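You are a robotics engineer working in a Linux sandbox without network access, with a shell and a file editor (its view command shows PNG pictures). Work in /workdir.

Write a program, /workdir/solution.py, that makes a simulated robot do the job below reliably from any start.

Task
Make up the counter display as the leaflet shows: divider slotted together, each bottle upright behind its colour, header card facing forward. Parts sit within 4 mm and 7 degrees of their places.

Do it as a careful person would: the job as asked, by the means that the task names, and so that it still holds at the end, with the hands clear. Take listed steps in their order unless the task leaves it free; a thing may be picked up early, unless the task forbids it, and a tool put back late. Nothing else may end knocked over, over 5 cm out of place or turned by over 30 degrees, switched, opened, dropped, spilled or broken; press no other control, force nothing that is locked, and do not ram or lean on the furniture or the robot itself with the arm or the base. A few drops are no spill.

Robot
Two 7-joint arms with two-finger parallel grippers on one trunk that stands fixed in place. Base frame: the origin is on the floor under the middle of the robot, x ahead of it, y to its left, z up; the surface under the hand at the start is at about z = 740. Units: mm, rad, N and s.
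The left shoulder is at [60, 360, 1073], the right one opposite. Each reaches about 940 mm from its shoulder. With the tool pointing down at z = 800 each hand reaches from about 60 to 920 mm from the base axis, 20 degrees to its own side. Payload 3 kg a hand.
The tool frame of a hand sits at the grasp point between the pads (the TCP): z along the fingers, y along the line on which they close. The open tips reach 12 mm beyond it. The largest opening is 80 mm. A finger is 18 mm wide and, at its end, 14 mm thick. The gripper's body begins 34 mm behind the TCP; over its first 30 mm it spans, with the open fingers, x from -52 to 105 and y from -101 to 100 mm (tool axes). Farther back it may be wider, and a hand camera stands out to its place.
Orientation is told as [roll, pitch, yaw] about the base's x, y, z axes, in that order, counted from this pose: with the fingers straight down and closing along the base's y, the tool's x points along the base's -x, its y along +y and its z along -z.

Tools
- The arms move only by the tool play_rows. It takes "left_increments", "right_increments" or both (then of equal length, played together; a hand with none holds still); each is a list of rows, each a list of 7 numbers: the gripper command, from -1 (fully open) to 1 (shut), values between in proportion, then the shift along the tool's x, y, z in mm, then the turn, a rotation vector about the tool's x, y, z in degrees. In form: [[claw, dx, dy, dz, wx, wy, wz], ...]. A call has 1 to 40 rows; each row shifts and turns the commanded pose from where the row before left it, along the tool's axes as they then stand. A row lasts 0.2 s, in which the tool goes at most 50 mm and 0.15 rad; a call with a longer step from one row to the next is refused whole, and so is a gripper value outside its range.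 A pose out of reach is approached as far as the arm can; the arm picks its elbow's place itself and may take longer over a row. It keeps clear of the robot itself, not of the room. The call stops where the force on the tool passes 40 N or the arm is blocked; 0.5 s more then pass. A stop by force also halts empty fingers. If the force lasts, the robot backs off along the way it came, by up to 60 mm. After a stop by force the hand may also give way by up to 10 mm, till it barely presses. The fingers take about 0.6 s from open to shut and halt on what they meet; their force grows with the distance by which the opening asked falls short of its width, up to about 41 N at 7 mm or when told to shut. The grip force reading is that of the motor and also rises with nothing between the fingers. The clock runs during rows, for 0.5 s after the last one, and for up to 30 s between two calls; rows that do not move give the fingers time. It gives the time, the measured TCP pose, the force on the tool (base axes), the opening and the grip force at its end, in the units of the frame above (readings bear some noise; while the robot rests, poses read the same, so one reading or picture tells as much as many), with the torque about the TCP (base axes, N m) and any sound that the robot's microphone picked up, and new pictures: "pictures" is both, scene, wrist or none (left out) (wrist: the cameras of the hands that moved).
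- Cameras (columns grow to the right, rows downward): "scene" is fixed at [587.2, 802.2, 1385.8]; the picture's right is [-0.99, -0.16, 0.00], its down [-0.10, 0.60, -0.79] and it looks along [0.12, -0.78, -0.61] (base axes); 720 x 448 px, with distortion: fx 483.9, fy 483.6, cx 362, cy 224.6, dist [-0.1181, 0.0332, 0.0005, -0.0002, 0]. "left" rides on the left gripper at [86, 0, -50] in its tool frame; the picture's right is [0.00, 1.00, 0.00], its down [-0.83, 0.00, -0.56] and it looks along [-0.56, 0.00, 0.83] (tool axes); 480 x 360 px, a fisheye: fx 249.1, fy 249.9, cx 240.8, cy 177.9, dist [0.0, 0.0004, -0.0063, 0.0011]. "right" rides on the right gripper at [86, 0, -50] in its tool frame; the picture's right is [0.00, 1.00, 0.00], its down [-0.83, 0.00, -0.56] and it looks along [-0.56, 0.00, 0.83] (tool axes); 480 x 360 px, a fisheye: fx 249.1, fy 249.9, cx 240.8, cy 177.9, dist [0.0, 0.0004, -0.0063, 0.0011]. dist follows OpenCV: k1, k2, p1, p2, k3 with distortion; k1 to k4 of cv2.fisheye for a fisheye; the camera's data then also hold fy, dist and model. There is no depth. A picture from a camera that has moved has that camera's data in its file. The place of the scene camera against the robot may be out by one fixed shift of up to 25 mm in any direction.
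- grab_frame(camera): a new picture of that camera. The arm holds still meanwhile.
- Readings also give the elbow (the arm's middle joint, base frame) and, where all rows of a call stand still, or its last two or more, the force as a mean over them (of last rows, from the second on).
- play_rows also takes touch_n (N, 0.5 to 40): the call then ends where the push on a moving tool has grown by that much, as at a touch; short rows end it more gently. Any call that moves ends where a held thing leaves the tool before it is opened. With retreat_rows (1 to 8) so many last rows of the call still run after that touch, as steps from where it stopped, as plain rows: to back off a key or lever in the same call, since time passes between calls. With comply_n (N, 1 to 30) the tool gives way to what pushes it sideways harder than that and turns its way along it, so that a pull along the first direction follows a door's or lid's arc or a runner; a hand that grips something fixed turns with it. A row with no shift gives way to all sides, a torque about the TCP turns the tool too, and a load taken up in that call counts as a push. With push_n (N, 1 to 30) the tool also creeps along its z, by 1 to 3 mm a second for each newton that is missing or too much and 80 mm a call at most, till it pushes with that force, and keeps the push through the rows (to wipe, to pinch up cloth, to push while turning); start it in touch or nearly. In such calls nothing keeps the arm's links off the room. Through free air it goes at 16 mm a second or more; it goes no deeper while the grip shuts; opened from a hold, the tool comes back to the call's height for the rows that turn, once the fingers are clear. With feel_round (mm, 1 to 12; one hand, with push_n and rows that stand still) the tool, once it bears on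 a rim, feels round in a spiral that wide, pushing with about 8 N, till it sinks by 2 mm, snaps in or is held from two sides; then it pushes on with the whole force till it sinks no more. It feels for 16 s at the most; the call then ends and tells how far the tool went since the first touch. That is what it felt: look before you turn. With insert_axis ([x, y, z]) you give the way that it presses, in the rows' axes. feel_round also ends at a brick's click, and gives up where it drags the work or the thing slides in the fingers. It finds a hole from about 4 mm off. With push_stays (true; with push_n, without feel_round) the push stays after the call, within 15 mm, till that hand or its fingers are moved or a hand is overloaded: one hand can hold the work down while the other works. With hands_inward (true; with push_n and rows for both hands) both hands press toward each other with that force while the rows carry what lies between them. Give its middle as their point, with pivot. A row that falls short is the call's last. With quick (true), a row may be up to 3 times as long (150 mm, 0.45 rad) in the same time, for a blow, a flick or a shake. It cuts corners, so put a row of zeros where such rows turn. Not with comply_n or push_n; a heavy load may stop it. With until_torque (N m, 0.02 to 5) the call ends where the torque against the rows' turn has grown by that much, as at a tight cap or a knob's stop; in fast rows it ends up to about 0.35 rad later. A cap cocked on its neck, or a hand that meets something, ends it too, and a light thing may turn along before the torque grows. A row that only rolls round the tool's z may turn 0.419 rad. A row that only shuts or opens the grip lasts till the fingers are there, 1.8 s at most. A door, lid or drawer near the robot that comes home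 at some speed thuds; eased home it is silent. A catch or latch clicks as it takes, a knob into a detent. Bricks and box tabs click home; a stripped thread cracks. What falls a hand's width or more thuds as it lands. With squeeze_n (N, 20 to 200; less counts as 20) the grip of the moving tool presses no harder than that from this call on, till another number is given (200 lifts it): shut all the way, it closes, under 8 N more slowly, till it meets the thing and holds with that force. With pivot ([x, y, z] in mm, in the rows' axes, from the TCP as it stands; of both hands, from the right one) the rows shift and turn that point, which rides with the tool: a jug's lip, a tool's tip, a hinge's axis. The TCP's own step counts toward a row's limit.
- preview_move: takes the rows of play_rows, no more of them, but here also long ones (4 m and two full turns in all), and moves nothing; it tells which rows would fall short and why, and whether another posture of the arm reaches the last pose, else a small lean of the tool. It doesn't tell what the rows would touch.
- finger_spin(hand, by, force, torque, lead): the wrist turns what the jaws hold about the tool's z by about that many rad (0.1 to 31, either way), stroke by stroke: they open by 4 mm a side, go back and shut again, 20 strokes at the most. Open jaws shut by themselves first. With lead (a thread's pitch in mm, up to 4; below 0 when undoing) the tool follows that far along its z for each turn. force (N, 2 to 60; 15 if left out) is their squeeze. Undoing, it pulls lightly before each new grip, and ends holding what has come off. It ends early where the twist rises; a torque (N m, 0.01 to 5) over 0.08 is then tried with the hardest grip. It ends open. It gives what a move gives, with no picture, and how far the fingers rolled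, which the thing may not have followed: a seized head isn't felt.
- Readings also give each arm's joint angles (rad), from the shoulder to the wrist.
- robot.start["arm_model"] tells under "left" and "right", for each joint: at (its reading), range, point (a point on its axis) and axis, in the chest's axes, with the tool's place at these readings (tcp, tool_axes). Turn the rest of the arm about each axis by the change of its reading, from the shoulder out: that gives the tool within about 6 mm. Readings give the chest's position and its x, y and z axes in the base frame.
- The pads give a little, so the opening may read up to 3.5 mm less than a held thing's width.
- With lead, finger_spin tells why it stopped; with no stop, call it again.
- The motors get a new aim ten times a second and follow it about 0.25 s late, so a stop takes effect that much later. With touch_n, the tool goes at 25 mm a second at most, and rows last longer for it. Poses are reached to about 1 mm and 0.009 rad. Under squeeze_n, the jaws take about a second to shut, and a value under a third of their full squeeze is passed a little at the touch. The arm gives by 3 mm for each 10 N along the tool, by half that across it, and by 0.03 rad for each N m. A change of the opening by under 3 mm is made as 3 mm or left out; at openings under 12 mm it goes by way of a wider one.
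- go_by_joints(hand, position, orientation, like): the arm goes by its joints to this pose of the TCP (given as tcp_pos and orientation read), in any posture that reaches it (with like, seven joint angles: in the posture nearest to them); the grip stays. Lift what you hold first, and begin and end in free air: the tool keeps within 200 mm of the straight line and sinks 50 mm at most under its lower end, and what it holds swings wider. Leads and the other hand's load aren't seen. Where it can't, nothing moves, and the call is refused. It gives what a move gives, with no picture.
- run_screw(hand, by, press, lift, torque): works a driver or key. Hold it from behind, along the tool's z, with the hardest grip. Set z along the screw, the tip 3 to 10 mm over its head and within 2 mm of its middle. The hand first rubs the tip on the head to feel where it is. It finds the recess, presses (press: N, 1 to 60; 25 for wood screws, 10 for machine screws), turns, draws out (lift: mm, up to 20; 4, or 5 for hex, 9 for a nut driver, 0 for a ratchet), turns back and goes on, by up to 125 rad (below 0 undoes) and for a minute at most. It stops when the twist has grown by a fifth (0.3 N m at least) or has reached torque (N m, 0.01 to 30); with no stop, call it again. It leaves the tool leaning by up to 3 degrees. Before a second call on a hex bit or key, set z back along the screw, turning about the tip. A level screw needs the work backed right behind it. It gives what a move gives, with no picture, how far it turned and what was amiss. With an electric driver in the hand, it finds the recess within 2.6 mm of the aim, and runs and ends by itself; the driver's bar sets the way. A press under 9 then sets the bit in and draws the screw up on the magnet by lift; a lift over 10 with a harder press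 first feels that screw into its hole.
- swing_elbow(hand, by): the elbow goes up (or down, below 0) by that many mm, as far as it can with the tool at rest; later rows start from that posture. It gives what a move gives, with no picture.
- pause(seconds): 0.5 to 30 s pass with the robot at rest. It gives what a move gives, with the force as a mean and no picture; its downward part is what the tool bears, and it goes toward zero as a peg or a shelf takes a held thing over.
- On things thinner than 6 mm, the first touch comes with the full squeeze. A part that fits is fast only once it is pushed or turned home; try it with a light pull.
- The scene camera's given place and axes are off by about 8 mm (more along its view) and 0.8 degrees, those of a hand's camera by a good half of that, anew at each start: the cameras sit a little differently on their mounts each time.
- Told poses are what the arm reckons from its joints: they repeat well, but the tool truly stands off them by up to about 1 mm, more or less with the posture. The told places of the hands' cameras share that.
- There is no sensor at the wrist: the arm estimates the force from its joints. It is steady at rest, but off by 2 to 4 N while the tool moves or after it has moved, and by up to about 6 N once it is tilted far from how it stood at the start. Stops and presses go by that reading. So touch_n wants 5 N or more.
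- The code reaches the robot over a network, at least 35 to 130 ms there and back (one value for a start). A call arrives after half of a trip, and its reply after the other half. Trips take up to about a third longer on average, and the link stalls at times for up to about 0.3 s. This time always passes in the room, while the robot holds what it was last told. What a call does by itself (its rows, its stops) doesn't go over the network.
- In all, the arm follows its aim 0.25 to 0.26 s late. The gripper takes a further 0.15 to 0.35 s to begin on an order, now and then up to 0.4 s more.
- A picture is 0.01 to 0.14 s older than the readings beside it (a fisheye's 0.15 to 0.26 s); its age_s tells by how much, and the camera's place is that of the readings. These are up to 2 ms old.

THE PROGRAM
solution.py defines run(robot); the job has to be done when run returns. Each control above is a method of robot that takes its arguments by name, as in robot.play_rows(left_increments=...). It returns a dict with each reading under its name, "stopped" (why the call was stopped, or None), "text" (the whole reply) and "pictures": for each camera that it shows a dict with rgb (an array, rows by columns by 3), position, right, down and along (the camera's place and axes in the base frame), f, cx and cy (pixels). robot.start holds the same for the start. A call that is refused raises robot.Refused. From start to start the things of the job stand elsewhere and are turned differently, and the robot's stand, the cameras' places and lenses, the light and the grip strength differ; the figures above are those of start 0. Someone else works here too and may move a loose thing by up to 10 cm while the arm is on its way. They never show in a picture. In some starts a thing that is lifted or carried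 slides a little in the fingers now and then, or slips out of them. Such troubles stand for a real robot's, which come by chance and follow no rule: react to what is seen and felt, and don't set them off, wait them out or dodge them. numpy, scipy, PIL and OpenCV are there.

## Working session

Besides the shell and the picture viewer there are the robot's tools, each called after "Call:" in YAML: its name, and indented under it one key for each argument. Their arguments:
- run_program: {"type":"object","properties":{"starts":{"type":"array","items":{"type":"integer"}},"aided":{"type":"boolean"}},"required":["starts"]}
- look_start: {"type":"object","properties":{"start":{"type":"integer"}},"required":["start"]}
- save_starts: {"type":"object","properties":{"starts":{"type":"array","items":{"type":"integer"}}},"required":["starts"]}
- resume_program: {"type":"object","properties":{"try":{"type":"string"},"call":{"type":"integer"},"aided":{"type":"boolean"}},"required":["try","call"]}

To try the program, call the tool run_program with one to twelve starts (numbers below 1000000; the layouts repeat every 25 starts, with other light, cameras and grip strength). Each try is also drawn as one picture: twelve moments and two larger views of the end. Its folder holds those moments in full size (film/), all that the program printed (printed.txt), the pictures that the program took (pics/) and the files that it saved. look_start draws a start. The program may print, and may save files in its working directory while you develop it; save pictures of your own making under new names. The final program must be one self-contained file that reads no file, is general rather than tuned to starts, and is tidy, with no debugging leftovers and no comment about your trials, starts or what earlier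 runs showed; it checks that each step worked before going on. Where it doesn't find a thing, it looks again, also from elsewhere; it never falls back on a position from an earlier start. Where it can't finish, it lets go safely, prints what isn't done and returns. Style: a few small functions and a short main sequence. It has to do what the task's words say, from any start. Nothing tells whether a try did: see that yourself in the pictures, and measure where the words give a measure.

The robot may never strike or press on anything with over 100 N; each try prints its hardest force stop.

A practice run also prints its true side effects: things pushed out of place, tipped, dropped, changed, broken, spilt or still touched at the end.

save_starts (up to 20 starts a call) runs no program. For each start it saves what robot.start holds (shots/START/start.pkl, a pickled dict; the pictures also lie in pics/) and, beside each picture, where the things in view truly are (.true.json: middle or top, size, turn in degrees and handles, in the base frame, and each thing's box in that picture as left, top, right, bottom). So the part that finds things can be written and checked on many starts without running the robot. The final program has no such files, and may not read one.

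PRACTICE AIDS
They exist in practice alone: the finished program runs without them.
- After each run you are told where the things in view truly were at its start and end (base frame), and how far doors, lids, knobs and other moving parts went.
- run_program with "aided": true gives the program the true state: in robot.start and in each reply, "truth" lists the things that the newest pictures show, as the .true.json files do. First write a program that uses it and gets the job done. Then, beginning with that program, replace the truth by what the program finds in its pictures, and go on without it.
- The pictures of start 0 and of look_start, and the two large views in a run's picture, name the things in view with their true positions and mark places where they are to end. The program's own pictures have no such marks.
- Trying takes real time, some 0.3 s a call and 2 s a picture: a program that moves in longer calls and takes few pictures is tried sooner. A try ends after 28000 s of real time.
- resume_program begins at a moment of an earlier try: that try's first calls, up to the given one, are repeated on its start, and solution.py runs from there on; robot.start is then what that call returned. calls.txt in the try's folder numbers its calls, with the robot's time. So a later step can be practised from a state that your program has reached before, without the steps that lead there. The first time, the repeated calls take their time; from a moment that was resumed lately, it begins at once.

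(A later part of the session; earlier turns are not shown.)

```bash
cd /workdir && cat src/p1*.py src/p2*.py src/p3*.py
```

```text
"""Makes up the counter display: divider, bottles behind their colours, header card.

Lengths are in mm and angles in degrees. Poses are 4 x 4 matrices. A hand's frame sits at its TCP
with z up along the wrist, y along the closing line and the camera on its -x side. A thing's frame
sits at the middle of its underside, with x along its length and its front toward -y.
"""
import contextlib
import itertools

import cv2
import numpy as np
from scipy.ndimage import uniform_filter1d
from scipy.optimize import least_squares
from scipy.spatial import KDTree
from scipy.spatial.transform import Rotation

TABLE = 740.0
X, Y, Z, ROLL, PITCH, YAW = range(6)
ON_TABLE = (X, Y, YAW)


# ---------------------------------------------------------------- geometry

def pose(x=0.0, y=0.0, z=0.0, roll=0.0, pitch=0.0, yaw=0.0):
    matrix = np.eye(4)
    matrix[:3, :3] = Rotation.from_euler('xyz', [roll, pitch, yaw], degrees=True).as_matrix()
    matrix[:3, 3] = x, y, z
    return matrix


def numbers(matrix):
    """The arguments of pose() that give this matrix."""
    return np.r_[matrix[:3, 3], Rotation.from_matrix(matrix[:3, :3]).as_euler('xyz', degrees=True)]


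def inverse(matrix):
    return np.linalg.inv(matrix)


def apply(matrix, points):
    return np.asarray(points, float) @ matrix[:3, :3].T + matrix[:3, 3]


def wrap(angle):
    return (angle + 180) % 360 - 180


def heading(matrix):
    """How far a pose, or each of several, is turned about the vertical, apart from its lean."""
    return np.degrees(np.arctan2(matrix[..., 1, 0] - matrix[..., 0, 1], matrix[..., 0, 0] + matrix[..., 1, 1]))


def is_upright(matrix):
    return matrix[2, 2] > 0.998


def apart(first, second):
    return np.linalg.norm((first - second)[:3, 3])


def at_height(matrix, height):
    return pose(z=height - matrix[2, 3]) @ matrix


def grid(*axes):
    return np.stack(np.meshgrid(*axes, indexing='ij'), -1).reshape(-1, len(axes)).astype(float)


def ring(radius, height, count=12):
    angles = np.arange(count) * 2 * np.pi / count
    return np.c_[radius * np.cos(angles), radius * np.sin(angles), np.full(count, height)]


class Blocks:
    """A rigid shape made of blocks, each given as (x0, x1, y0, y1, z0, z1)."""

    def __init__(self, *blocks):
        limits = np.array(blocks, float).reshape(-1, 3, 2)
        self.low, self.high = limits.min(2), limits.max(2)
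        self.points, self.tangents = self._edges()
        self.half_length = self.high[:, 0].max()

    def _edges(self, spacing=2.5):
        points, tangents = [], []
        for low, high, axis in ((*block, axis) for block in zip(self.low, self.high) for axis in range(3)):
            count = max(int((high[axis] - low[axis]) / spacing), 3)
            along = low[axis] + (np.arange(count) + 0.5) * (high[axis] - low[axis]) / count
            across = [k for k in range(3) if k != axis]
            nudges = np.insert(grid([-0.1, 0.1], [-0.1, 0.1]), axis, 0, 1)
            for corner in grid(*zip(low[across], high[across])):
                line = np.insert(np.tile(corner, (count, 1)), axis, along, 1)
                is_crease = sum(self.depth(line + nudge) > 0 for nudge in nudges) % 2 == 1
                points.append(line[is_crease])
                tangents.append(np.tile(np.eye(3)[axis], (is_crease.sum(), 1)))
        return np.concatenate(points), np.concatenate(tangents)

    def depth(self, points):
        """How far each point lies inside the shape (below 0: outside)."""
        return np.minimum(points[..., None, :] - self.low, self.high - points[..., None, :]).min(-1).max(-1)

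    def hides(self, eye, points, margin=-0.1):
        rays = (points - eye)[:, None, :] + 1e-9
        first, second = (self.low - margin - eye) / rays, (self.high + margin - eye) / rays
        enter, leave = np.minimum(first, second).max(2), np.maximum(first, second).min(2)
        return ((enter < leave) & (enter < 1) & (leave > 0)).any(1)

    def outline(self, eye):
        seen = ~self.hides(eye, self.points)
        return self.points[seen], self.tangents[seen]


class Lathe:
    """A round shape given by its profile of (radius, height) and the circles that show on it."""

    def __init__(self, profile, circles):
        self.profile = np.array(profile, float)
        self.circles = circles
        self.points = np.concatenate([ring(radius, height, 8) for radius, height in self.profile])

    def hides(self, eye, points, margin=-0.3):
        heights = np.arange(0.5, self.profile[-1, 1], 1.5)
        radii = np.interp(heights, self.profile[:, 1], self.profile[:, 0]) + margin
        rays = points - eye
        share = (heights - eye[2]) / (rays[:, 2:] + 1e-9)
        off_axis = np.hypot(eye[0] + share * rays[:, :1], eye[1] + share * rays[:, 1:2])
        return ((off_axis < radii) & (share > 0) & (share < 1)).any(1)

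    def outline(self, eye):
        points, tangents = [], []
        bearing, distance = np.arctan2(eye[1], eye[0]), np.hypot(eye[0], eye[1])
        for (r0, z0), (r1, z1) in zip(self.profile, self.profile[1:]):
            share = np.arange(1, z1 - z0 - 0.5, 1.5)[:, None] / max(z1 - z0, 1)
            cosine = (r0 + (r1 - r0) / max(z1 - z0, 1) * (eye[2] - z0)) / distance
            for side in (-1, 1) if abs(cosine) < 1 else ():
                angle = bearing + side * np.arccos(cosine)
                foot, top = (np.array([r * np.cos(angle), r * np.sin(angle), z]) for r, z in ((r0, z0), (r1, z1)))
                points.append(foot + share * (top - foot))
                tangents.append(np.tile((top - foot) / np.linalg.norm(top - foot), (len(share), 1)))
        for index, (radius, height) in enumerate(self.profile[:-1]):
            circle = ring(radius, height, int(4 * radius))
            outward, above = circle[:, :2] @ eye[:2] / radius - radius, eye[2] - height
            (r0, z0), (r1, z1) = self.profile[index - 1] if index else (0, 0), self.profile[index + 1]
            is_rim = ((height - z0) * outward > (radius - r0) * above) != ((z1 - height) * outward > (r1 - radius) * above)
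            points.append(circle[is_rim & (height > 70)])
            tangents.append(np.cross([0, 0, 1 / radius], points[-1]))
        for radius, height in self.circles:
            points.append(ring(radius, height, int(4 * radius)))
            tangents.append(np.cross([0, 0, 1 / radius], points[-1]))
        points, tangents = np.concatenate(points), np.concatenate(tangents)
        seen = ~self.hides(eye, points)
        return points[seen], tangents[seen]


# ---------------------------------------------------------------- the things and the hand

BOX = Blocks((-92.5, 92.5, -50.5, 50.5, 0, 4), (-92.5, 92.5, -50.5, -47.5, 0, 50), (-92.5, 92.5, 40.5, 43.5, 0, 50),
             (-92.5, -89.5, -50.5, 50.5, 0, 50), (89.5, 92.5, -50.5, 50.5, 0, 50), (-89.5, 89.5, 47.5, 50.5, 0, 62))
FLOOR, RIM, MIDLINE, PITCH_OF_CELLS, POCKET = 4.0, 50.0, -3.5, 45.3, 45.5
COLUMNS = PITCH_OF_CELLS * np.array([-1.5, -0.5, 0.5, 1.5])
ROWS = MIDLINE + 22.75, MIDLINE - 22.75

SLOTS = -110, -55, 0, 55, 110
STAND = Blocks((-30, 30, -130, 130, 0, 8),
               *((-30, 30, y + side * 1.8, y + side * 9.5, 8, 24) for y in SLOTS for side in (-1, 1)))
SHORT = Blocks((-43, 43, -1.5, 1.5, 29, 58), (-43, -2, -1.5, 1.5, 0, 58), (2, 43, -1.5, 1.5, 0, 58))
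LONG = Blocks((-88.5, 88.5, -1.5, 1.5, 0, 29),
              *((x0, x1, -1.5, 1.5, 0, 58) for x0, x1 in ((-88.5, -47.3), (-43.3, -2), (2, 43.3), (47.3, 88.5))))
HEADER = Blocks((-88.5, 88.5, -1.5, 1.5, 0, 170))
BOTTLE = Lathe([(18, 0), (20, 3), (20, 71), (18.5, 77), (14.4, 81.5), (14.4, 97), (5.8, 97.1), (2.3, 114)],
               [(19.5, 2.5), (20.2, 20.7), (20.2, 56.7), (14.4, 97), (5.8, 97.2), (2.3, 114)])
COLOURS = 'pink', 'white', 'orange', 'blue'
BOTTLE_COLOURS = *COLOURS, 'purple'

# Where each part stands in the stand, where it belongs in the box, and where the hand holds it.
CARDS = {'short strip 1': SHORT, 'short strip 2': SHORT, 'short strip 3': SHORT, 'long strip': LONG, 'header': HEADER}
PLACES = {'long strip': pose(0, MIDLINE, FLOOR), 'header': pose(0, POCKET, FLOOR),
          'short strip 1': pose(0, MIDLINE, FLOOR, yaw=90),
          'short strip 2': pose(-PITCH_OF_CELLS, MIDLINE, FLOOR, yaw=90),
          'short strip 3': pose(PITCH_OF_CELLS, MIDLINE, FLOOR, yaw=90)}
GRIPS = {SHORT: pose(21, 0, 47), LONG: pose(56, 0, 47), HEADER: pose(-40, 0, 155), BOTTLE: pose(0, 0, 93.5)}

# A bottle on its side and a strip laid flat, in a frame on the table under their middle.
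LYING, FLAT = pose(-57, 0, 20, pitch=90), pose(0, 29, 1.5, roll=90)

# The header stands too close behind the long strip for the hand. Slid aside, it rests with one corner on the table.
HEADER_ASIDE = pose(-30, SLOTS[4], 8, pitch=-3.3) @ pose(-50)

# The room that a hand needs on its way down, and the room that the box needs while it is slid.
HAND_ROOM = Blocks((-32, 32, -112, 112, 31, 400), (-44, 44, -112, 112, 42, 400), (0, 63, -34, 34, 42, 400),
                   (-116, 0, -31, 31, 30, 400), (-19, 19, -48, 48, -14, 400))
BOX_ROOM = Blocks((-104, 104, -62, 62, -200, 400))

# The room that a load needs on its way, also after it has slid or tipped a little between the fingers.
LOAD_ROOMS = {SHORT: Blocks((-70, 70, -18, 18, -34, 70)), LONG: Blocks((-115, 115, -18, 18, -48, 70)),
              HEADER: Blocks((-130, 130, -18, 18, -48, 180)), BOTTLE: Blocks((-44, 44, -34, 34, -20, 120))}


def hand_in_view(gap):
    """What a hand's own camera sees of it at this opening: the palm and the fingers."""
    half = gap / 2
    fingers = [(-width, width, side * half, side * (half + thick), low, high) for side in (-1, 1)
               for width, thick, low, high in ((10, 16, -12, 8), (11, 22, 8, 16), (12, 30, 16, 34))]
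    return Blocks((-20, 20, -101, 101, 34, 105), *fingers)


def border(half_length, half_width, height):
    return np.r_[grid(np.arange(-half_length, half_length + 1, 8), [-half_width, half_width], [height]),
                 grid([-half_length, half_length], np.arange(-half_width, half_width + 1, 8), [height])]


# Colour patterns: (colour, weight, points at one height). The box's yellow counts as orange. A point is 'clear'
# if any view shows the table through it.
BOX_PATTERN = [*(('orange', 0.5, grid(np.arange(-84, 85, 8), np.arange(-42, 43, 7), [z])) for z in (5, 45)),
               *(('orange', -0.5, border(104, 62, z)) for z in (5, 45))]
STAND_PATTERN = [('brown', 0.25, grid(np.arange(-24, 25, 8), np.arange(-124, 101, 8), [5])),
                 ('clear', 0.25, border(46, 146, 0)), ('brown', -0.15, border(42, 142, 5)),
                 ('brown', 0.1, grid(np.arange(-36, 37, 8), SLOTS[:3], [55])),
                 ('brown', 0.08, grid(np.arange(-80, 81, 8), SLOTS[3:4], [55])),
                 ('orange', 0.15, grid(np.arange(-80, 81, 8), SLOTS[4:], [75])),
                 ('white', 0.08, grid(np.arange(-80, 81, 8), SLOTS[4:], [160]))]


def standing_pattern(colour):
    return [(colour, 0.5, ring(13, 66)), (colour, 0.4, ring(9, 88)), ('white', 0.1, ring(2, 104)),
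            ('table', -0.5, ring(10, 6)), ('clear', -0.3, ring(7, 76)), (colour, -0.3, ring(30, 66, 24)),
            ('clear', 0.2, ring(32, 0, 24)), ('clear', 0.4, ring(30, 66, 24))]


def lying_pattern(colour):
    def stripe(start, end):
        return grid(np.arange(start, end, 5), [-7, 0, 7], [26])
    return [(colour, 0.25, stripe(-52, -41)), ('white', 0.2, stripe(-22, -6)), (colour, 0.5, stripe(6, 37)),
            ('table', -0.6, stripe(-52, 37)), (colour, -0.3, border(68, 32, 20)), ('clear', 0.55, border(68, 32, 20))]


def flat_pattern(strip):
    return [('brown', 0.5, grid(np.arange(6 - strip.half_length, strip.half_length - 5, 6), np.arange(-24, 25, 6), [3])),
            ('clear', 0.3, border(strip.half_length + 10, 39, 0)), ('brown', -0.3, border(strip.half_length + 10, 39, 0))]

# ---------------------------------------------------------------- seeing

HUES = {'table': (-0.095, 0.02), 'white': (0.0, 0.015), 'brown': (0.075, 0.115), 'orange': (0.09, 0.215),
        'pink': (0.13, 0.02), 'purple': (0.10, -0.11), 'blue': (-0.13, -0.18)}


def hue_of(rgb):
    red, green, blue = np.moveaxis(rgb, -1, 0)
    return np.stack([red - green, (red + green) / 2 - blue], -1) / (red + green + blue + 20)[..., None]


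class View:
    """A picture of a hand's fisheye camera, with the camera's corrected pose."""

    def __init__(self, picture, mount, blockers):
        self.lens = picture
        self.told = np.eye(4)
        self.told[:3] = np.transpose([picture[key] for key in ('right', 'down', 'along', 'position')])
        self.camera = self.told @ mount
        self.blockers = blockers
        self.rgb = picture['rgb'].astype(np.float32)
        self.smooth = cv2.GaussianBlur(self.rgb, (0, 0), 0.6)
        hues = hue_of(self.smooth)
        self.warmth = np.tanh((hues @ np.float32([1.5, 1]) - 0.04) / 0.2)
        nearest = np.linalg.norm(hues[:, :, None] - np.float32(list(HUES.values())), axis=3).argmin(2)
        self.masks = {name: np.float32(nearest == index) for index, name in enumerate(HUES)}
        self.masks['white'] *= self.smooth.mean(2) > 0.75 * np.median(self.smooth)
        self.unexplained = np.ones_like(self.warmth)

    def project(self, points, camera=None):
        x, y, z = apply(inverse(self.camera if camera is None else camera), points).T
        radius = np.hypot(x, y) + 1e-9
        angle = np.arctan2(radius, z)
        scale = angle * np.polyval([*self.lens['dist'][::-1], 1], np.minimum(angle, 1.3) ** 2) / radius
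        return np.c_[self.lens['cx'] + self.lens['f'] * x * scale, self.lens['cy'] + self.lens['fy'] * y * scale]

    def sees(self, points, blockers=()):
        pixels = self.project(points)
        rows, columns = self.rgb.shape[:2]
        seen = ((pixels > 4) & (pixels < (columns - 5, rows - 5))).all(1)
        seen &= np.linalg.norm(pixels - (columns / 2, rows / 2), axis=1) < 0.53 * columns
        for shape, place in (*self.blockers, *blockers):
            local = inverse(place)
            seen[seen] = ~shape.hides(apply(local, self.camera[:3, 3]), apply(local, points[seen]), 0.7)
        return seen

    def share(self, colour, points):
        """How many of these points, of those in the picture, show this colour (0 to 1)."""
        points = points[self.sees(points)]
        return float(sample(self.masks[colour], self.project(points)[None]).mean()) if len(points) else 0.0

    def erase(self, shape, place):
        """Leaves a thing that has been found out of later searches, so that it isn't taken for another."""
        hull = cv2.convexHull(np.int32(self.project(apply(place, shape.points)).clip(-999, 999)))
        cv2.fillConvexPoly(self.unexplained, hull, 0)
        cv2.polylines(self.unexplained, [hull], True, 0, 5)

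    def outline(self, shape, place, blockers=()):
        """The points of the shape's edges that this view shows and their directions, in the shape's frame."""
        points, tangents = shape.outline(apply(inverse(place), self.camera[:3, 3]))
        seen = self.sees(apply(place, points), blockers)
        return points[seen], tangents[seen]


def sample(image, pixels):
    pixels = pixels.astype(np.float32)
    return cv2.remap(image, pixels[..., 0], pixels[..., 1], cv2.INTER_LINEAR, borderMode=cv2.BORDER_REPLICATE)


def silhouette(view, shape, place, points, tangents):
    """Those edge points that have the shape on one side only, directed so that it is always the same side."""
    eye = apply(inverse(place), view.camera[:3, 3])
    side = np.cross(tangents, points - eye)
    side *= 0.5 / (np.linalg.norm(side, axis=1, keepdims=True) + 1e-9)
    left, right = (shape.hides(eye, eye + 9 * (points + sign * side - eye)) for sign in (1, -1))
    return points[left != right], (tangents * np.where(left, -1, 1)[:, None])[left != right]


def edge_profiles(view, shape, place, free, blockers, width, by_colour):
    """Edge strength across each visible edge point, how far each free number moves it across, and its direction.

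    With by_colour, only the border between a yellow or brown shape and its background counts.
    """
    points, tangents = view.outline(shape, place, blockers)
    if by_colour:
        points, tangents = silhouette(view, shape, place, points, tangents)
    if len(points) < 12:
        return None
    pixels = view.project(apply(place, points))
    along = view.project(apply(place, points + tangents)) - pixels
    normals = along[:, ::-1] * (1, -1) / (np.linalg.norm(along, axis=1, keepdims=True) + 1e-9)
    nudges = [view.project(apply(shifted(place, [axis], 0.1), points)) for axis in free]
    slopes = np.transpose([((nudged - pixels) * normals).sum(1) / 0.1 for nudged in nudges])
    across = pixels[:, None] + np.arange(-width - 0.5, width + 0.6, 0.25)[:, None] * normals[:, None]
    if by_colour:
        warmth = sample(view.warmth, across)
        contrast = np.maximum(warmth[:, :-4] - warmth[:, 4:], 0)
    else:
        colours = sample(view.smooth, across)
        change = uniform_filter1d(colours[:, 4:] - colours[:, :-4], 3, axis=0)
        contrast = np.linalg.norm(change, axis=2) / (np.linalg.norm(colours[:, 2:-2], axis=2) + 40)
    return contrast / (contrast + 0.1), slopes, tangents


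def shifted(place, axes, amounts):
    change = np.zeros(6)
    change[list(axes)] = amounts
    return place @ pose(*change)


def search_edges(view, shape, place, spans, blockers=(), by_colour=False):
    """The pose within the spans (a dict by axis) at which the shape's edges lie best on those of the picture."""
    width = 30
    found = edge_profiles(view, shape, place, spans, blockers, width, by_colour)
    if found is None:
        return place
    strength, slopes, _ = (each[::1 + len(found[0]) // 250] for each in found)
    strength = strength - uniform_filter1d(strength, 29, axis=1)
    limits = np.array(list(spans.values()), float)
    steps = np.maximum(1 / (np.percentile(np.abs(slopes), 80, axis=0) + 1e-6), limits / 14)
    trials = grid(*(np.arange(-count, count + 1) for count in limits // steps)) * steps
    columns = np.clip(np.rint((trials @ slopes.T + width) * 4).astype(int), 0, 8 * width)
    return shifted(place, spans, trials[strength[np.arange(len(slopes)), columns].sum(1).argmax()])


def fit(view, shape, place, free, blockers=(), by_colour=False):
    """Fits the free numbers of the pose to the picture. Gives the pose and the share of edges that match."""
    for tolerance in (8, 6, 4, 2, 1) if by_colour else (1.2, 0.9, 0.7, 0.5, 0.5):
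        width = int(2 + 2 * tolerance)
        found = edge_profiles(view, shape, place, free, blockers, width, by_colour)
        if found is None:
            return place, 0.0
        strength, slopes, _ = found
        offsets = np.arange(1 - 4 * width, 4 * width) / 4
        before, here, after = strength[:, :-2], strength[:, 1:-1], strength[:, 2:]
        appeal = here * (here >= before) * (here > after) * np.exp(-0.5 * (offsets / (2 * tolerance)) ** 2)
        best = np.arange(len(here)), appeal.argmax(1)
        error = offsets[best[1]] + ((after - before) / (8 * (2 * here - before - after) + 1e-9))[best].clip(-0.2, 0.2)
        weighted = slopes.T * appeal[best] / (1 + (error / tolerance) ** 2)
        place = shifted(place, free, np.linalg.solve(weighted @ slopes + 0.02 * np.eye(len(free)), weighted @ error))
    return place, float(np.mean((np.abs(error) < 0.9) & (appeal[best] > 0.15)))


def best(results):
    """Of several (pose, quality) pairs, the one of the highest quality."""
    return max(results, key=lambda result: result[1])


def agreement(view, shape, place, blockers):
    """How well the picture bears out a yellow or brown thing at this pose, along its worse direction (0 to 1)."""
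    shares = []
    for by_colour in (False, True):
        found = edge_profiles(view, shape, place, [X], blockers, 4, by_colour)
        if found is None:
            return 0.0
        strength, _, tangents = found
        near, far = strength[:, 11:22].max(1), strength.max(1) * 0.8 if by_colour else strength[:, [10, 22]].mean(1)
        matched = near > np.maximum(far, 0.2)
        shares.append(min((matched[along].sum() + 2) / (along.sum() + 4) for along in np.abs(tangents.T[:2]) > 0.9))
    return float(np.mean(shares))


def calibrate(sightings, box):
    """The camera's mounting error and the box's pose that best explain the sightings, and the mean misfit in pixels.

    A sighting is a view, points of the box and the pixels at which that view shows them.
    """
    def misfit(guess):
        mount, place = pose(*guess[:6]), pose(*guess[6:8], TABLE, yaw=guess[8])
        errors = [view.project(apply(place, points), view.told @ mount) - pixels for view, points, pixels in sightings]
        return np.r_[np.concatenate(errors).ravel(), guess[:3] * 0.4, guess[3:6] * 4]

    result = least_squares(misfit, np.r_[np.zeros(6), numbers(box)[[X, Y, YAW]]], loss='cauchy', f_scale=0.5)
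    return pose(*result.x[:6]), pose(*result.x[6:8], TABLE, yaw=result.x[8]), float(np.abs(result.fun).mean())


class Plan:
    """The colours that the views show over a patch of the table, as maps by colour and height."""

    def __init__(self, views, low, high, step):
        self.views, self.step = views, step
        self.xs, self.ys = (np.arange(a, b, step) for a, b in zip(low, high))
        self.pixels, self.voices, self.maps = {}, {}, {}

    def layer(self, colour, height):
        if height not in self.pixels:
            points = grid(self.xs, self.ys, [TABLE + height])
            self.pixels[height] = [view.project(points).reshape(len(self.xs), -1, 2) for view in self.views]
            self.voices[height] = np.array([sample(view.unexplained, pixels) * view.sees(points).reshape(len(self.xs), -1)
                                            for view, pixels in zip(self.views, self.pixels[height])])
        if (colour, height) not in self.maps:
            voices = self.voices[height]
            votes = voices * [sample(view.masks['table' if colour == 'clear' else colour], pixels)
                              for view, pixels in zip(self.views, self.pixels[height])]
            self.maps[colour, height] = (np.maximum(votes.max(0), 0.7 - voices.sum(0)) if colour == 'clear' else
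                                         votes.sum(0) / np.maximum(voices.sum(0), min(len(self.views), 1.5)))
        return self.maps[colour, height]

    def scores(self, pattern, yaw):
        """How well the pattern, a list of (colour, weight, points at one height), fits at each place."""
        total = 0
        for colour, weight, points in pattern:
            cells = np.rint(apply(pose(yaw=yaw), points)[:, :2] / self.step).astype(int)
            half = np.abs(cells).max()
            kernel = np.zeros((2 * half + 1, 2 * half + 1), np.float32)
            np.add.at(kernel, tuple((cells + half).T), weight / len(cells))
            total += cv2.filter2D(self.layer(colour, points[0, 2]), -1, kernel, borderType=cv2.BORDER_CONSTANT)
        margin = int(30 / self.step)
        return np.pad(total[margin:-margin, margin:-margin], margin)

    def best(self, pattern, yaws):
        """The pose on the table at which the pattern fits best, and its score."""
        scores = np.array([self.scores(pattern, yaw) for yaw in yaws])
        turn, row, column = np.unravel_index(scores.argmax(), scores.shape)
        return pose(self.xs[row], self.ys[column], TABLE, yaw=yaws[turn]), float(scores.max())

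    def bottles(self, yaws):
        """The bottles on the patch as (colour, pose), those that stand before those that lie at these yaws."""
        kinds = [(colour, standing_pattern(colour), 0, pose()) for colour in BOTTLE_COLOURS]
        kinds += [(colour, lying_pattern(colour), yaw, LYING) for colour in BOTTLE_COLOURS for yaw in yaws]
        scores, found = np.array([self.scores(pattern, yaw) for _, pattern, yaw, _ in kinds]), []
        standing = scores[:len(BOTTLE_COLOURS)]
        standing[standing > 1.08] += 0.15
        while scores.max() > 1.08:
            kind, row, column = np.unravel_index(scores.argmax(), scores.shape)
            colour, _, yaw, posture = kinds[kind]
            place = pose(self.xs[row], self.ys[column], TABLE, yaw=yaw) @ posture
            log('  seen', colour, place[:2, 3], yaw if posture is LYING else '', float(scores.max()))  #D
            found.append((colour, place))
            for x, y, _ in apply(place, grid([0], [0], [15, 57, 90])):
                scores[:, np.hypot(self.xs[:, None] - x, self.ys - y) < 38] = 0
        return found

    def fixtures(self):
        """Points on the large things that hide the table in every view, such as the leaflet, which leans back."""
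        hidden = cv2.medianBlur(np.uint8(self.layer('clear', 0) < 0.5), 7)
        hidden = cv2.morphologyEx(hidden, cv2.MORPH_OPEN, np.ones((55 // self.step, 115 // self.step), np.uint8))
        depth = (hidden * np.cumsum(hidden, 0) * self.step).ravel()
        return np.c_[grid(self.xs, self.ys), TABLE + 10 + 1.6 * depth][(depth > 0) & (depth < 160)][::3]
```

```bash
cd /workdir && cat src/p4*.py src/p5*.py
```

```text
# ---------------------------------------------------------------- moving

class Unfinished(Exception):
    """A step that could not be done."""


class Setback(Exception):
    """Something that calls for another attempt at a step."""


class Arm:
    """One arm with its gripper, its camera and what it holds."""

    def __init__(self, robot, side):
        self.robot, self.side, self.other = robot, side, None
        self.outward = 1 if side == 'left' else -1
        self.shoulder = np.array([60, 360 * self.outward, 1073])
        self.aside = pose(400, 500 * self.outward, 1060)
        self.mount = np.eye(4)
        self.claw = -1.0
        self.load = self.in_hand = None
        self.glances = itertools.cycle((0, 30, -30))
        self.read(robot.start)
        self.aim = self.pose

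    def read(self, reply):
        self.pose = pose(*reply[self.side + '_tcp_pos'], *np.degrees(reply[self.side + '_orientation']))
        self.gap = reply[self.side + '_finger_gap']

    def bearing(self, hands):
        return np.degrees(np.arctan2(hands[..., 1, 3] - self.shoulder[1], hands[..., 0, 3] - self.shoulder[0]))

    def twist(self, hands):
        """How far the wrist is turned from the middle of its range at these hand poses."""
        return wrap(heading(hands) - self.bearing(hands) + 45 * self.outward)

    def wrist(self, hands):
        """Where the forearm ends at these hand poses: behind the hand and off its axis, toward the shoulder."""
        axis = hands[..., :3, 2]
        to_shoulder = self.shoulder - hands[..., :3, 3]
        radial = to_shoulder - (to_shoulder * axis).sum(-1, keepdims=True) * axis
        return hands[..., :3, 3] + 207 * axis + 88 * radial / np.linalg.norm(radial, axis=-1, keepdims=True)

    def strain(self, hands, margin=0):
        """How far these hand poses lie beyond the arm's comfortable reach and twist (0 where they don't)."""
        stretch = np.linalg.norm(self.wrist(hands) - self.shoulder, axis=-1)
        return np.maximum(stretch + margin - 700, 0) + np.maximum(np.abs(self.twist(hands)) - 155, 0)

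    def within_reach(self, hand):
        """The nearest pose to this one that the arm takes comfortably."""
        hand = hand.copy()
        for _ in range(150):
            twist = self.twist(hand)
            hand[:3, :3] = pose(yaw=np.clip(twist, -154, 154) - twist)[:3, :3] @ hand[:3, :3]
            if self.strain(hand) == 0:
                break
            hand[:2, 3] += (self.shoulder[:2] - hand[:2, 3]) * 0.004
        return hand

    def way(self, start, end, step):
        """Poses from start to end, with the wrist turning the way round that its range allows."""
        def parts(hand):
            lean = Rotation.from_matrix((hand @ pose(yaw=-heading(hand)))[:3, :3]).as_rotvec(degrees=True)
            return np.r_[hand[:3, 3], lean[:2], self.twist(hand) + self.bearing(hand) - 45 * self.outward]

        def whole(x, y, z, about_x, about_y, yaw):
            lean = Rotation.from_rotvec([about_x, about_y, 0], degrees=True).as_matrix()
            hand = pose(x, y, z, yaw=yaw)
            hand[:3, :3] = lean @ hand[:3, :3]
            return hand

        first, last = parts(start), parts(end)
        count = max(np.linalg.norm((last - first)[:3]) / step, np.abs(last - first)[3:].sum() / min(8, step / 2), 1)
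        return [whole(*each) for each in np.linspace(first, last, int(np.ceil(count)) + 1)[1:]]

    def is_at(self, hand):
        return np.abs(numbers(inverse(hand) @ self.pose) * (1, 1, 1, 3, 3, 3)).max() < 3.5

    def move(self, *targets, step=40, **options):
        """Moves through the targets in straight lines. Tells whether it got there without a stop."""
        path = [self.aim]
        for target in targets:
            path += self.way(path[-1], target, step)
        for first in range(0, len(path) - 1, 40):
            piece, rows = path[first:first + 41], []
            for before, after in zip(piece, piece[1:]):
                change = inverse(before) @ after
                turn = Rotation.from_matrix(change[:3, :3]).as_rotvec(degrees=True)
                rows.append([self.claw, *(np.r_[change[:3, 3], turn] * (-1, 1, -1, -1, 1, -1)).tolist()])
            reply = self.robot.play_rows(**{self.side + '_increments': rows}, **options)
            self.read(reply)
            error = numbers(inverse(piece[-1]) @ self.pose)
            astray = bool(reply['stopped']) or not self.is_at(piece[-1])
            self.aim = self.pose if astray else piece[-1] @ pose(*0.25 * error)
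            log(' ', self.side[0], numbers(piece[-1]), 'e', error, 'g', self.gap, 'F', reply[self.side + '_ft_force'], reply['stopped'] or ('ASTRAY' if astray else ''))  #D
            if self.load and self.claw == 1 and self.gap < 1.5:
                self.load = None
                raise Setback(f'something slipped out of the {self.side} hand')
            if astray:
                return False
        return True

    def go(self, *targets, step=40):
        """A move through free air, which has to arrive."""
        if not self.move(*targets, step=step):
            nearest = np.argmin([apart(target, self.pose) for target in targets])
            if not self.move(*targets[nearest:], step=step):
                raise Unfinished(f'the {self.side} arm is held up')

    def open(self, gap, **options):
        if self.claw != 1 - gap / 40:
            self.claw = 1 - gap / 40
            self.move(self.aim, **options)

    def rise(self, height, step=40):
        if self.aim[2, 3] < height - 2:
            self.go(self.within_reach(at_height(self.aim, height)), step=step)

    def get_ready(self, gap):
        """Opens the empty hand so far, once it is above everything on the table."""
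        self.rise(990)
        self.open(gap)

    def is_near(self, target):
        """Whether the target lies just about straight above or below the hand."""
        offset = np.abs(target - self.aim)
        return offset[:2, 3].max() < 8 and offset[:3, :3].max() < 0.1

    def swing(self, hand):
        """Goes by the joints to a pose high over the table, so that the elbow comes back to its place on top."""
        posture = -self.outward * self.bearing(hand), 20, 0, 105, 0, 70, self.outward * self.twist(hand) - 45
        with contextlib.suppress(self.robot.Refused):
            self.read(self.robot.go_by_joints(hand=self.side, position=hand[:3, 3].tolist(),
                                              orientation=np.radians(numbers(hand)[3:]).tolist(),
                                              like=np.radians(posture).tolist()))
            self.aim = self.pose
        log(' ', self.side[0], 'swing', numbers(hand), 'e', numbers(inverse(hand) @ self.pose), '' if self.is_at(hand) else 'MISSED')  #D
        if not self.is_at(hand):
            self.go(hand)

    def travel(self, target):
        """Goes up, over everything on the table, and down to the target, with the other arm out of the way."""
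        if target is not self.aside:
            self.other.park()
        height, step = 1035 if self.load is HEADER else 990, 30 if self.load else 40
        above = self.within_reach(at_height(target, max(height, target[2, 3])))
        if not self.is_near(target):
            self.rise(height, step)
            if self.load:
                self.go(above, step=step)
            else:
                self.swing(above)
        if not self.is_at(target):
            self.go(target, step=step)

    def park(self):
        if apart(self.pose, self.aside) > 10:
            self.travel(self.aside)

    def look(self):
        self.robot.pause(seconds=0.5)
        picture = self.robot.grab_frame(camera=self.side)['pictures'][self.side]
        return View(picture, self.mount, [(hand_in_view(self.gap), self.pose)])

    def carried(self):
        return [(self.load, self.pose @ self.in_hand)] if self.load else []

    def holding(self, place):
        """The hand pose at which the load has this pose."""
        return place @ inverse(self.in_hand)


# ---------------------------------------------------------------- what is where

class Holder:
    """The box or the stand: its pose, and the poses in its frame of the parts that are in it."""

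    def __init__(self, name, shape, pattern):
        self.name, self.shape, self.pattern = name, shape, pattern
        self.place = self.home = self.settled = None
        self.parts, self.shifted = {}, False

    def contents(self, but=None):
        return [(CARDS.get(name, BOTTLE), self.place @ local) for name, local in self.parts.items() if name != but]

    def things(self, but=None):
        return [(self.shape, self.place)] * (self is not but) + self.contents(but)


class Bottle:
    def __init__(self, colour, place):
        self.colour, self.place = colour, place

    def middle(self):
        return self.place @ pose(z=57)


class Scene:
    """What is known of the table."""

    def __init__(self):
        self.box, self.stand = Holder('box', BOX, BOX_PATTERN), Holder('stand', STAND, STAND_PATTERN)
        self.stand.parts = {name: pose(0, y, 8) for name, y in zip(CARDS, SLOTS)}
        self.bottles, self.misses, self.handled, self.homes = [], [], set(), {}
        self.labels, self.spots, self.fixtures = None, None, np.empty((0, 3))

    def missing(self, colour):
        """How many bottles of this colour are neither in the box nor known to be on the table."""
        placed = [self.labels[cell[1]] for cell in self.box.parts if cell not in CARDS]
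        return len(ROWS) - (placed + [bottle.colour for bottle in self.bottles]).count(colour)

    def loose(self, but=None):
        return [(BOTTLE, bottle.place) for bottle in self.bottles if bottle is not but]

    def things(self, but=None):
        """Everything as (shape, pose) pairs, but for one holder, part or bottle."""
        return self.box.things(but) + self.stand.things(but) + self.loose(but)

    def obstacles(self, but=None):
        return np.r_[cloud(self.things(but)), self.fixtures]


def cloud(things):
    """Points that stand for these (shape, pose) pairs as obstacles."""
    return np.concatenate([np.empty((0, 3)), *(apply(place, shape.points[::1 if shape is BOTTLE else 5])
                                               for shape, place in things)])


def crowding(room, places, obstacles):
    """How deep the obstacle points reach into the room at each of these poses."""
    centres = places[..., :2, 3].reshape(-1, 2)
    near = obstacles[((obstacles[:, :2] > centres.min(0) - 190) & (obstacles[:, :2] < centres.max(0) + 190)).all(1)]
    local = (near - places[..., None, :3, 3]) @ places[..., :3, :3]
    return room.depth(local).max(-1, initial=0)


def trouble(arm, hands, obstacles, lift=0, margin=0):
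    """0 for hand poses that the arm reaches, also that much higher, without touching anything."""
    hands = np.asarray(hands)
    low_enough = obstacles[obstacles[:, 2] > hands[..., 2, 3].min() - 45]
    wrist_room = np.linalg.norm(low_enough - arm.wrist(hands)[..., None, :], axis=-1).min(-1, initial=70)
    return (np.maximum(arm.strain(hands, margin), arm.strain(pose(z=lift) @ hands, margin))
            + crowding(HAND_ROOM, hands, low_enough) + 70 - wrist_room)


def facing(arm, place):
    """This place, turned along the arm's bearing."""
    return pose(*place[:3, 3], yaw=arm.bearing(place))


def low_way(arm, scene, target):
    """Hand poses that take the load to the target, rising no sooner and no higher than the things in its way ask."""
    obstacles, room, height = scene.obstacles(), LOAD_ROOMS[arm.load], arm.aim[2, 3]
    level = np.array([arm.aim, *arm.way(arm.aim, at_height(target, height), 25)])
    way = [arm.aim]
    for index in range(1, len(level)):
        for height in np.arange(height, 1090, 8):
            ahead = np.array([at_height(hand, height) for hand in level[index - 1:index + 2]])
            loads = ahead @ arm.in_hand
            if (min(apply(load, room.points)[:, 2].min() for load in loads) > TABLE - 6
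                    and crowding(HAND_ROOM, ahead, obstacles).max() == crowding(room, loads, obstacles).max() == 0):
                break
        if index == len(level) - 1:
            height = max(height, target[2, 3])
        way += [at_height(way[-1], height)] * int(height > way[-1][2, 3] + 1) + [at_height(level[index], height)]
    return [arm.within_reach(hand) for hand in way[1:]] + [target]


def card_places(name):
    """The poses in the box that will do for this card."""
    return [PLACES[name]] if name == 'header' else [PLACES[name], PLACES[name] @ pose(yaw=180)]


def cell_places(row, column):
    """The poses of a bottle in a cell that put the fingers between its neighbours, the camera in front first."""
    return [pose(COLUMNS[column], ROWS[row], FLOOR, yaw=yaw) for yaw in (45, 135, -45, -135)]


def entries(shape, places):
    """For each of these poses in the box, the hand poses that put a thing there: at the end, and tipped on the way in."""
    tipped = pose(pitch=4 * np.sign(GRIPS[shape][0, 3]))
    return np.array([[place @ GRIPS[shape], place @ tipped @ GRIPS[shape]] for place in places])


def jobs_at_box(scene, left, right):
    """For each arm, the hand poses in the box's frame that it still needs, as groups of equally good choices."""
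    cards = [entries(CARDS[name], (card_places(name) * 2)[:2]) for name in CARDS if name not in scene.box.parts]
    cells = [entries(BOTTLE, cell_places(row, column)[:2])[:, :1] for row in (0, 1) for column in (0, 3)]
    return (left, np.array(cards)), (right, np.array(cells))


def between(start, end, count=7):
    first, last = numbers(start), numbers(end)
    last[YAW] = first[YAW] + wrap(last[YAW] - first[YAW])
    return np.array([pose(*each) for each in np.linspace(first, last, count)])


WALL_GRIPS = [pose(x, y, z, yaw=yaw + turn) for turn in (0, 180) for x, y, z, yaw in (
    *((x, -49, 47, 0) for x in COLUMNS[[1, 2, 0, 3]]), *((x, y, 47, 90) for x in (-91, 91) for y in ROWS),
    *((x, 49, 63, 0) for x in COLUMNS))]


def box_drag(arms, start, end, obstacles):
    """An arm and a grip on a wall by which the box can be slid from start to end, or None."""
    way = between(start, end)
    squeezed = crowding(BOX_ROOM, way, obstacles)
    if squeezed.max() > squeezed[0] + 1:
        return None
    for grip, arm in itertools.product(WALL_GRIPS, arms):
        hands = way @ grip
        if np.ptp(arm.twist(hands)) < 180 and arm.strain(hands).max() == 0 and trouble(arm, hands, obstacles, 130).max() == 0:
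            return arm, grip
    return None


def plan_box(scene, left, right, obstacles):
    """The least move of the box after which both arms have reach and room to fill it.

    Gives the trouble that remains, the box's pose, and the arm and grip that slide it there (none: it stays).
    """
    needs, free = jobs_at_box(scene, left, right), [arm for arm in (left, right) if not arm.load]
    start = scene.box.place
    x, y, _, _, _, yaw = numbers(start)
    front = cloud([(BOX, scene.box.home), (STAND, scene.stand.home), *scene.loose()])[:, 0].min() - 40

    def remaining(box):
        return (sum(trouble(arm, box @ hands, obstacles, 120, 6).max(2).min(1).max() for arm, hands in needs)
                + max(front - apply(box, BOX.points[::20])[:, 0].min(), 0))

    best, least = (start, ()), remaining(start) - 4
    moves = grid(np.arange(-260, 21, 10), np.arange(-200, 201, 10), np.arange(-90, 91, 15))
    efforts = (np.hypot(*moves.T[:2]) + 0.8 * np.abs(moves[:, 2])) / 40
    for effort, (dx, dy, turn) in zip(np.sort(efforts), moves[efforts.argsort()]):
        if effort >= least:
            break
        if max(np.hypot(x + dx - arm.shoulder[0], y + dy - arm.shoulder[1]) for arm in (left, right)) > 800:
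            continue
        box = pose(x + dx, y + dy, TABLE, yaw=yaw + turn)
        if effort + sum(arm.strain(box @ hands, 6).max(2).min(1).max() for arm, hands in needs) < least:
            cost = effort + remaining(box)
            if cost < least and (drag := box_drag(free, start, box, obstacles)):
                best, least = (box, drag), cost
    log('plan', numbers(best[0] @ inverse(pose(x, y, TABLE)))[5] - yaw, (best[0] - start)[:2, 3], remaining(best[0]))  #D
    return remaining(best[0]), *best


def plan_stand(stand, left):
    """Where the stand has to be, drawn along its length, for the left arm to reach all that is in it."""
    grips = np.array([place @ GRIPS[HEADER] for place in (pose(0, SLOTS[4], 8), HEADER_ASIDE)])
    for pull in (0, *range(20, 220, 10)):
        place = stand.place @ pose(y=-pull)
        if left.strain(pose(z=120) @ place @ grips).max() <= (0 if pull else 5):
            break
    return place


def cap_grip(lean):
    """The hand on a bottle's cap, leaning so far from its axis, with the fingertips clear of the bottle's shoulder."""
    angle = np.radians(abs(lean))
    return pose(z=81.5 + 12 * np.cos(angle) + 9 * np.sin(angle), pitch=lean)


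def bottle_grip(arm, place, obstacles):
    """The best hand pose for a bottle at this pose, and its drawback: 0 for the best kind of grip without trouble.

    A standing bottle is best taken from above; for a far one the hand leans toward the robot. A lying one is best
    taken aslant from its tip, since it can then be stood up at once, and else from above.
    """
    if is_upright(place):
        options = [(lean / 100, facing(arm, place) @ pose(yaw=turn) @ cap_grip(lean)) for lean in range(0, 45, 5)
                   for turn in ((180, 165, 195, 150, 210) if lean else (0, 30, -30, 60, -60, 90, -90))]
    else:
        aslant = pose(z=1.5) @ place @ cap_grip(-45)
        options = [(2 * (abs(arm.twist(aslant)) > 110), aslant),
                   *((1, place @ pose(z=z, pitch=-90) @ pose(yaw=turn)) for z in (50, 25, 90) for turn in (0, 180))]
    drawbacks, hands = map(np.array, zip(*options))
    drawbacks = drawbacks + trouble(arm, hands, obstacles, 50)
    return hands[drawbacks.argmin()], drawbacks.min()


def resting_places(arm, spot):
    """The poses on a spot that the load can be given: upright if the hold allows, else a bottle's tip toward the robot."""
    spot = facing(arm, pose(*spot, TABLE))
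    if arm.in_hand[2, 2] > 0.5:
        return [spot @ pose(yaw=turn) for turn in (heading(arm.aim) - arm.bearing(arm.aim), 0, 180)]
    return [spot @ pose(yaw=turn) @ (LYING if arm.load is BOTTLE else FLAT) for turn in (180, 135, 225)]


def free_place(arm, scene, near, keep_from):
    """Where to put the load down, so that the hand has room now and a bottle is easily taken again later."""
    obstacles = scene.obstacles()
    footprints = KDTree(obstacles[:, :2])
    for spot in sorted(scene.spots, key=lambda spot: np.linalg.norm(spot - near[:2, 3])):
        if any(np.linalg.norm(spot - other[:2, 3]) < 220 for other in keep_from):
            continue
        for place in resting_places(arm, spot):
            if (footprints.query(apply(place, arm.load.points)[:, :2])[0].min() > 25
                    and trouble(arm, arm.holding(place), obstacles, 50) == 0
                    and (arm.load is not BOTTLE or bottle_grip(arm, place, obstacles)[1] == 0)):
                return place
    raise Unfinished('there is no free spot on the table')
```

```bash
cd /workdir && cat src/p6*.py
```

```text
# ---------------------------------------------------------------- finding things

def over(arm, place, height, turn=0):
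    """A pose from which the arm's camera looks down on this place."""
    return arm.within_reach(pose(*place[:2, 3], height, yaw=heading(place) + turn))


def locate(view, shape, place, blockers, free=ON_TABLE):
    """Fits a yellow or brown thing that stands near this pose. Gives the pose and how well its outline matches."""
    place = search_edges(view, shape, place, {X: 14, Y: 14, YAW: 4}, blockers, by_colour=True)
    place, quality = fit(view, shape, place, free, blockers, by_colour=True)
    return fit(view, shape, place, free, blockers)[0], quality


def reach(arm, scene, hand):
    """Takes the hand to this pose, keeping what it carries low over the table."""
    if arm.load and not arm.is_near(hand):
        arm.other.park()
        arm.go(*low_way(arm, scene, hand), step=25)
    else:
        arm.travel(hand)


def look_round(arm, *holders):
    """Views that cover the arm's half of the table, and the ground close round these holders."""
    views, turn = [], next(arm.glances)
    hands = [pose(x, y * arm.outward, 1080, yaw=turn) for x, y in ((480, 330), (720, 330), (720, 100), (480, 100))]
    hands += [over(arm, facing(arm, holder.place), 1060, turn + side) for holder in holders for side in (90, -90)]
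    arm.get_ready(80)
    for hand in hands:
        arm.travel(hand)
        views.append(arm.look())
    return views


def whole_table(views):
    return Plan(views, (280, -640), (1060, 660), 5)


def erase(views, things):
    for view, thing in itertools.product(views, things):
        view.erase(*thing)


def list_bottles(scene, views, yaws=()):
    """Notes the loose bottles that these views show, the clearest of each colour."""
    scene.bottles = []
    for colour, place in whole_table(views).bottles(yaws):
        is_fixture = (np.linalg.norm(scene.fixtures[:, :2] - apply(place, (0, 0, 57))[:2], axis=1) < 12).any()
        if scene.missing(colour) and not is_fixture and sum(apart(place, miss) < 25 for miss in scene.misses) < 2:
            scene.bottles.append(Bottle(colour, place))


def survey(left, right, scene):
    """Finds the stand, the box and the bottles, and calibrates both cameras on the box."""
    views = {arm: look_round(arm) for arm in (left, right)}
    all_views = views[left] + views[right]
    for holder in (scene.stand, scene.box):
        holder.place, score = whole_table(all_views).best(holder.pattern, np.arange(-180, 180, 4))
        log(holder.name, numbers(holder.place), score)  #D
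        if score < 0.5:
            raise Setback(f'the {holder.name} is not in sight')
        erase(all_views, holder.things())
    list_bottles(scene, all_views)
    first, second = (calibrate_camera(arm, scene, views[arm]) for arm in (right, left))
    if abs(heading(inverse(first) @ second)) > 90:
        raise Setback("the box's front can't be told from its back")
    list_bottles(scene, all_views)
    if len(scene.bottles) < 2:
        raise Setback('the bottles are not in sight')
    map_table(scene, all_views)
    search(left, scene, scene.stand)
    scene.box.home, scene.stand.home = scene.box.place, scene.stand.place


def map_table(scene, views):
    """Notes the fixtures, the spots where things can be put down, and where the bottles that aren't needed belong."""
    places = np.array([place[:2, 3] for _, place in scene.things()])
    (front, right), (back, left) = places.min(0), places.max(0)
    fixtures = whole_table(views).fixtures()
    scene.fixtures = fixtures[(fixtures[:, 0] > front + 100) & (BOX_ROOM.depth(apply(inverse(scene.box.place), fixtures)) < -25)]
    scene.spots = grid(np.arange(front, back, 15), np.arange(right - 40, left + 40, 15))
    scene.homes = {bottle.colour: bottle.place for bottle in scene.bottles if bottle.colour not in COLOURS}


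def sight_box(views, box, blockers):
    """Fits the box in view after view, each time from what the earlier ones have shown.

    Gives the summed quality of the sightings, the camera's mounting error, the box's pose and the misfit.
    """
    mount, misfit, sightings, qualities = np.eye(4), np.inf, {}, {}
    for view in views * 2:
        view.camera = view.told @ mount
        seen, qualities[view] = locate(view, BOX, box, blockers, range(6))
        points = view.outline(BOX, seen, blockers)[0][::4]
        sightings.pop(view, None)
        if qualities[view] > 0.8 and len(points) > 60:
            sightings[view] = view, points, view.project(apply(seen, points))
            mount, box, misfit = calibrate(list(sightings.values()), box)
    log('sight', np.array(list(qualities.values())), len(sightings))  #D
    return sum(qualities[view] for view in sightings), mount, box, misfit


def calibrate_camera(arm, scene, far_views):
    """Looks at the box from four sides to learn how the camera sits. Gives the box's pose, the right way round."""
    box, views = scene.box, []
    blockers = scene.things(but=box)
    for turn, side, height in ((100, 35, 890), (35, -35, 1040), (-35, 35, 890), (-100, -35, 1040)):
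        hand = arm.within_reach(facing(arm, box.place) @ pose(z=height - TABLE, yaw=turn * arm.outward) @ pose(y=side))
        if crowding(HAND_ROOM, hand, cloud(blockers)) > 0:
            hand[2, 3] = 940
        arm.travel(hand)
        views.append(arm.look())
    views = sorted(views, key=lambda view: -view.told[2, 3]) + far_views
    quality, mount, place, misfit = max((sight_box(views, box.place @ pose(yaw=turn), blockers) for turn in (0, 180)),
                                        key=lambda result: result[0])
    log('mount', numbers(mount), 'box', numbers(place), quality, misfit)  #D
    if quality < 4 or misfit > 1:
        raise Setback(f"the {arm.side} camera's pictures of the box don't agree")
    arm.mount, box.place = mount, place
    for view in views:
        view.camera = view.told @ mount
    return place


def measure(arm, scene, holder, view, place):
    """Where the view shows the box or the stand near this pose, and how sure that is."""
    holder.place, before = place, holder.place
    blockers = scene.things(but=holder) + arm.carried()
    holder.place = before
    place, _ = locate(view, holder.shape, place, blockers)
    return place, agreement(view, holder.shape, place, blockers)


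def search(arm, scene, holder):
    """Looks for the box or the stand from high up, all round the place where it was last seen."""
    views, (x, y, _, _, _, yaw) = [], numbers(holder.place)
    for turn in (0, 50, -50, 100, -100):
        arm.travel(over(arm, facing(arm, holder.place), 1060, turn))
        views.append(arm.look())
        views[-1].blockers += arm.carried()
        erase(views[-1:], [thing for other in (scene.box, scene.stand) if other is not holder for thing in other.things()])
        patch = Plan(views, (x - 260, y - 260), (x + 260, y + 260), 4)
        guesses = holder.place, patch.best(holder.pattern, yaw + np.arange(-45, 46, 3))[0]
        place, sureness = best(measure(arm, scene, holder, views[-1], guess) for guess in guesses)
        log('search', holder.name, numbers(place)[[0, 1, 5]], sureness)  #D
        if sureness > 0.65:
            holder.place = place
            return
    raise Unfinished(f'the {holder.name} is not in sight')


def confirm(arm, scene, holder, hand):
    """Goes to this hand pose and measures the box or the stand from there. Gives the view."""
    for doubt in (0.55, 0):
        reach(arm, scene, hand)
        view, expected = arm.look(), holder.place
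        place, sureness = measure(arm, scene, holder, view, expected)
        log('confirm', holder.name, numbers(place)[[0, 1, 5]], 'moved', numbers(inverse(expected) @ place)[[0, 1, 5]], sureness)  #D
        if sureness >= doubt and apart(place, expected) < 7:
            holder.place = place
            return view
        search(arm, scene, holder)
        if apart(holder.place, expected) > 5:
            break
    raise Setback(f'the {holder.name} is not where it was')


def find_card(arm, scene, holder, name, spot, turn, spans):
    """Measures a card in the box or the stand from above a spot in its frame. Tells whether it is there."""
    shape = CARDS[name]
    arm.get_ready(80)
    for glance in (0, 20, -20):
        hand = over(arm, holder.place @ holder.parts[name] @ spot, 1030 if shape is HEADER else 940, turn + glance)
        view, expected = confirm(arm, scene, holder, hand), holder.place @ holder.parts[name]
        blockers = scene.things(but=name)
        place, quality = fit(view, shape, search_edges(view, shape, expected, spans, blockers), sorted({Y, *spans}), blockers)
        log('find_card', name, numbers(inverse(holder.place) @ place), quality)  #D
        if quality > 0.45:
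            if abs((inverse(expected) @ place)[0, 3]) < 2.5:
                place = shifted(place, [X], -(inverse(expected) @ place)[0, 3])
            holder.parts[name] = inverse(holder.place) @ place
            return True
    return False


def find_fallen(arm, scene, name):
    """Looks for a strip that lies flat on the table. Gives it as a thing of its own, with its top toward -y."""
    shape = CARDS[name]
    corners = zip(apply(FLAT, shape.low), apply(FLAT, shape.high))
    strip = Holder(name, Blocks(*(np.transpose(pair).ravel() for pair in corners)), flat_pattern(shape))
    views = look_round(arm, scene.box, scene.stand)
    erase(views, scene.things())
    strip.place, score = whole_table(views).best(strip.pattern, np.arange(0, 180, 5))
    log('fallen', numbers(strip.place), score)  #D
    if shape is HEADER or score < 0.5:
        raise Setback(f'the {name} was dropped and does not lie where it can be picked up')
    view = confirm(arm, scene, strip, over(arm, facing(arm, strip.place), 900))
    log('sides', [fit(view, strip.shape, strip.place @ pose(yaw=turn), ON_TABLE, scene.things())[1] for turn in (0, 180)])  #D
    strip.place = best(fit(view, strip.shape, strip.place @ pose(yaw=turn), ON_TABLE, scene.things()) for turn in (0, 180))[0]
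    return strip


def read_labels(arms, scene):
    """The colours on the box's front, from its -x end."""
    patches = [grid(x + np.arange(-12, 13, 3), [-51.5], np.arange(33, 42, 2)) for x in COLUMNS]
    hues = [np.empty((0, 2))] * len(patches)
    for turn in (0, 35, -35, 60, -60):
        hand = scene.box.place @ pose(y=-50, yaw=90 + turn) @ pose(-60, 0, 200)
        arm = min(arms, key=lambda arm: arm.strain(hand))
        view = confirm(arm, scene, scene.box, arm.within_reach(hand))
        for index, patch in enumerate(patches):
            points = apply(scene.box.place, patch)
            points = points[view.sees(points, scene.things())]
            if len(points):
                hues[index] = np.r_[hues[index], hue_of(sample(view.smooth, view.project(points)[None])[0])]
        if min(map(len, hues)) > 15:
            seen = [np.median(each, axis=0) for each in hues]
            log('labels', np.array(seen).ravel() * 100)  #D
            return min(itertools.permutations(COLOURS),
                       key=lambda order: np.square(np.subtract(seen, [HUES[colour] for colour in order])).sum())
    raise Unfinished("the colours on the box can't be read")


def find_bottles(arm, scene):
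    """Looks over the table anew for the loose bottles, standing or lying."""
    views = look_round(arm, scene.box)
    erase(views, scene.box.things() + scene.stand.things())
    list_bottles(scene, views, range(0, 360, 15))


def measure_bottle(view, colour, place, blockers, span):
    """Where the view shows a bottle near this pose, and how well it matches (0 if the colour is another)."""
    spans = {X: span, Y: span} if is_upright(place) else {Y: span, Z: span, ROLL: span * 0.7}
    for share in (1, 0.3):
        place = search_edges(view, BOTTLE, place, {axis: share * limit for axis, limit in spans.items()}, blockers)
    place, quality = fit(view, BOTTLE, place, list(spans), blockers)
    log('  bottle', colour, place[:2, 3], quality, view.share(colour, apply(place, ring(10, 88))))  #D
    return place, quality * (view.share(colour, apply(place, ring(10, 88))) > 0.6)


def find_bottle(arm, scene, bottle, hand):
    """Measures a loose bottle from this hand pose."""
    arm.travel(hand)
    view, guesses = arm.look(), [bottle.place]
    if not is_upright(bottle.place):
        guesses.append(bottle.middle() @ pose(roll=180) @ pose(z=-57))
    place, quality = best(measure_bottle(view, bottle.colour, guess, scene.things(but=bottle), 14) for guess in guesses)
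    if quality < 0.42:
        scene.misses.append(bottle.place)
        find_bottles(arm, scene)
        raise Setback(f'a {bottle.colour} bottle is not where it was')
    bottle.place = place


def is_filled(arm, scene, cell):
    """Whether a bottle of the right colour is seen to stand in this cell."""
    box = scene.box
    arm.open(48)
    for height in (45, 100):
        view = confirm(arm, scene, box, box.place @ box.parts[cell] @ GRIPS[BOTTLE] @ pose(z=height))
        expected = box.place @ box.parts[cell]
        place, quality = measure_bottle(view, scene.labels[cell[1]], expected, scene.things(but=cell), 4)
        if quality > 0.35 and apart(place, expected) < 5:
            return True
    return False
```

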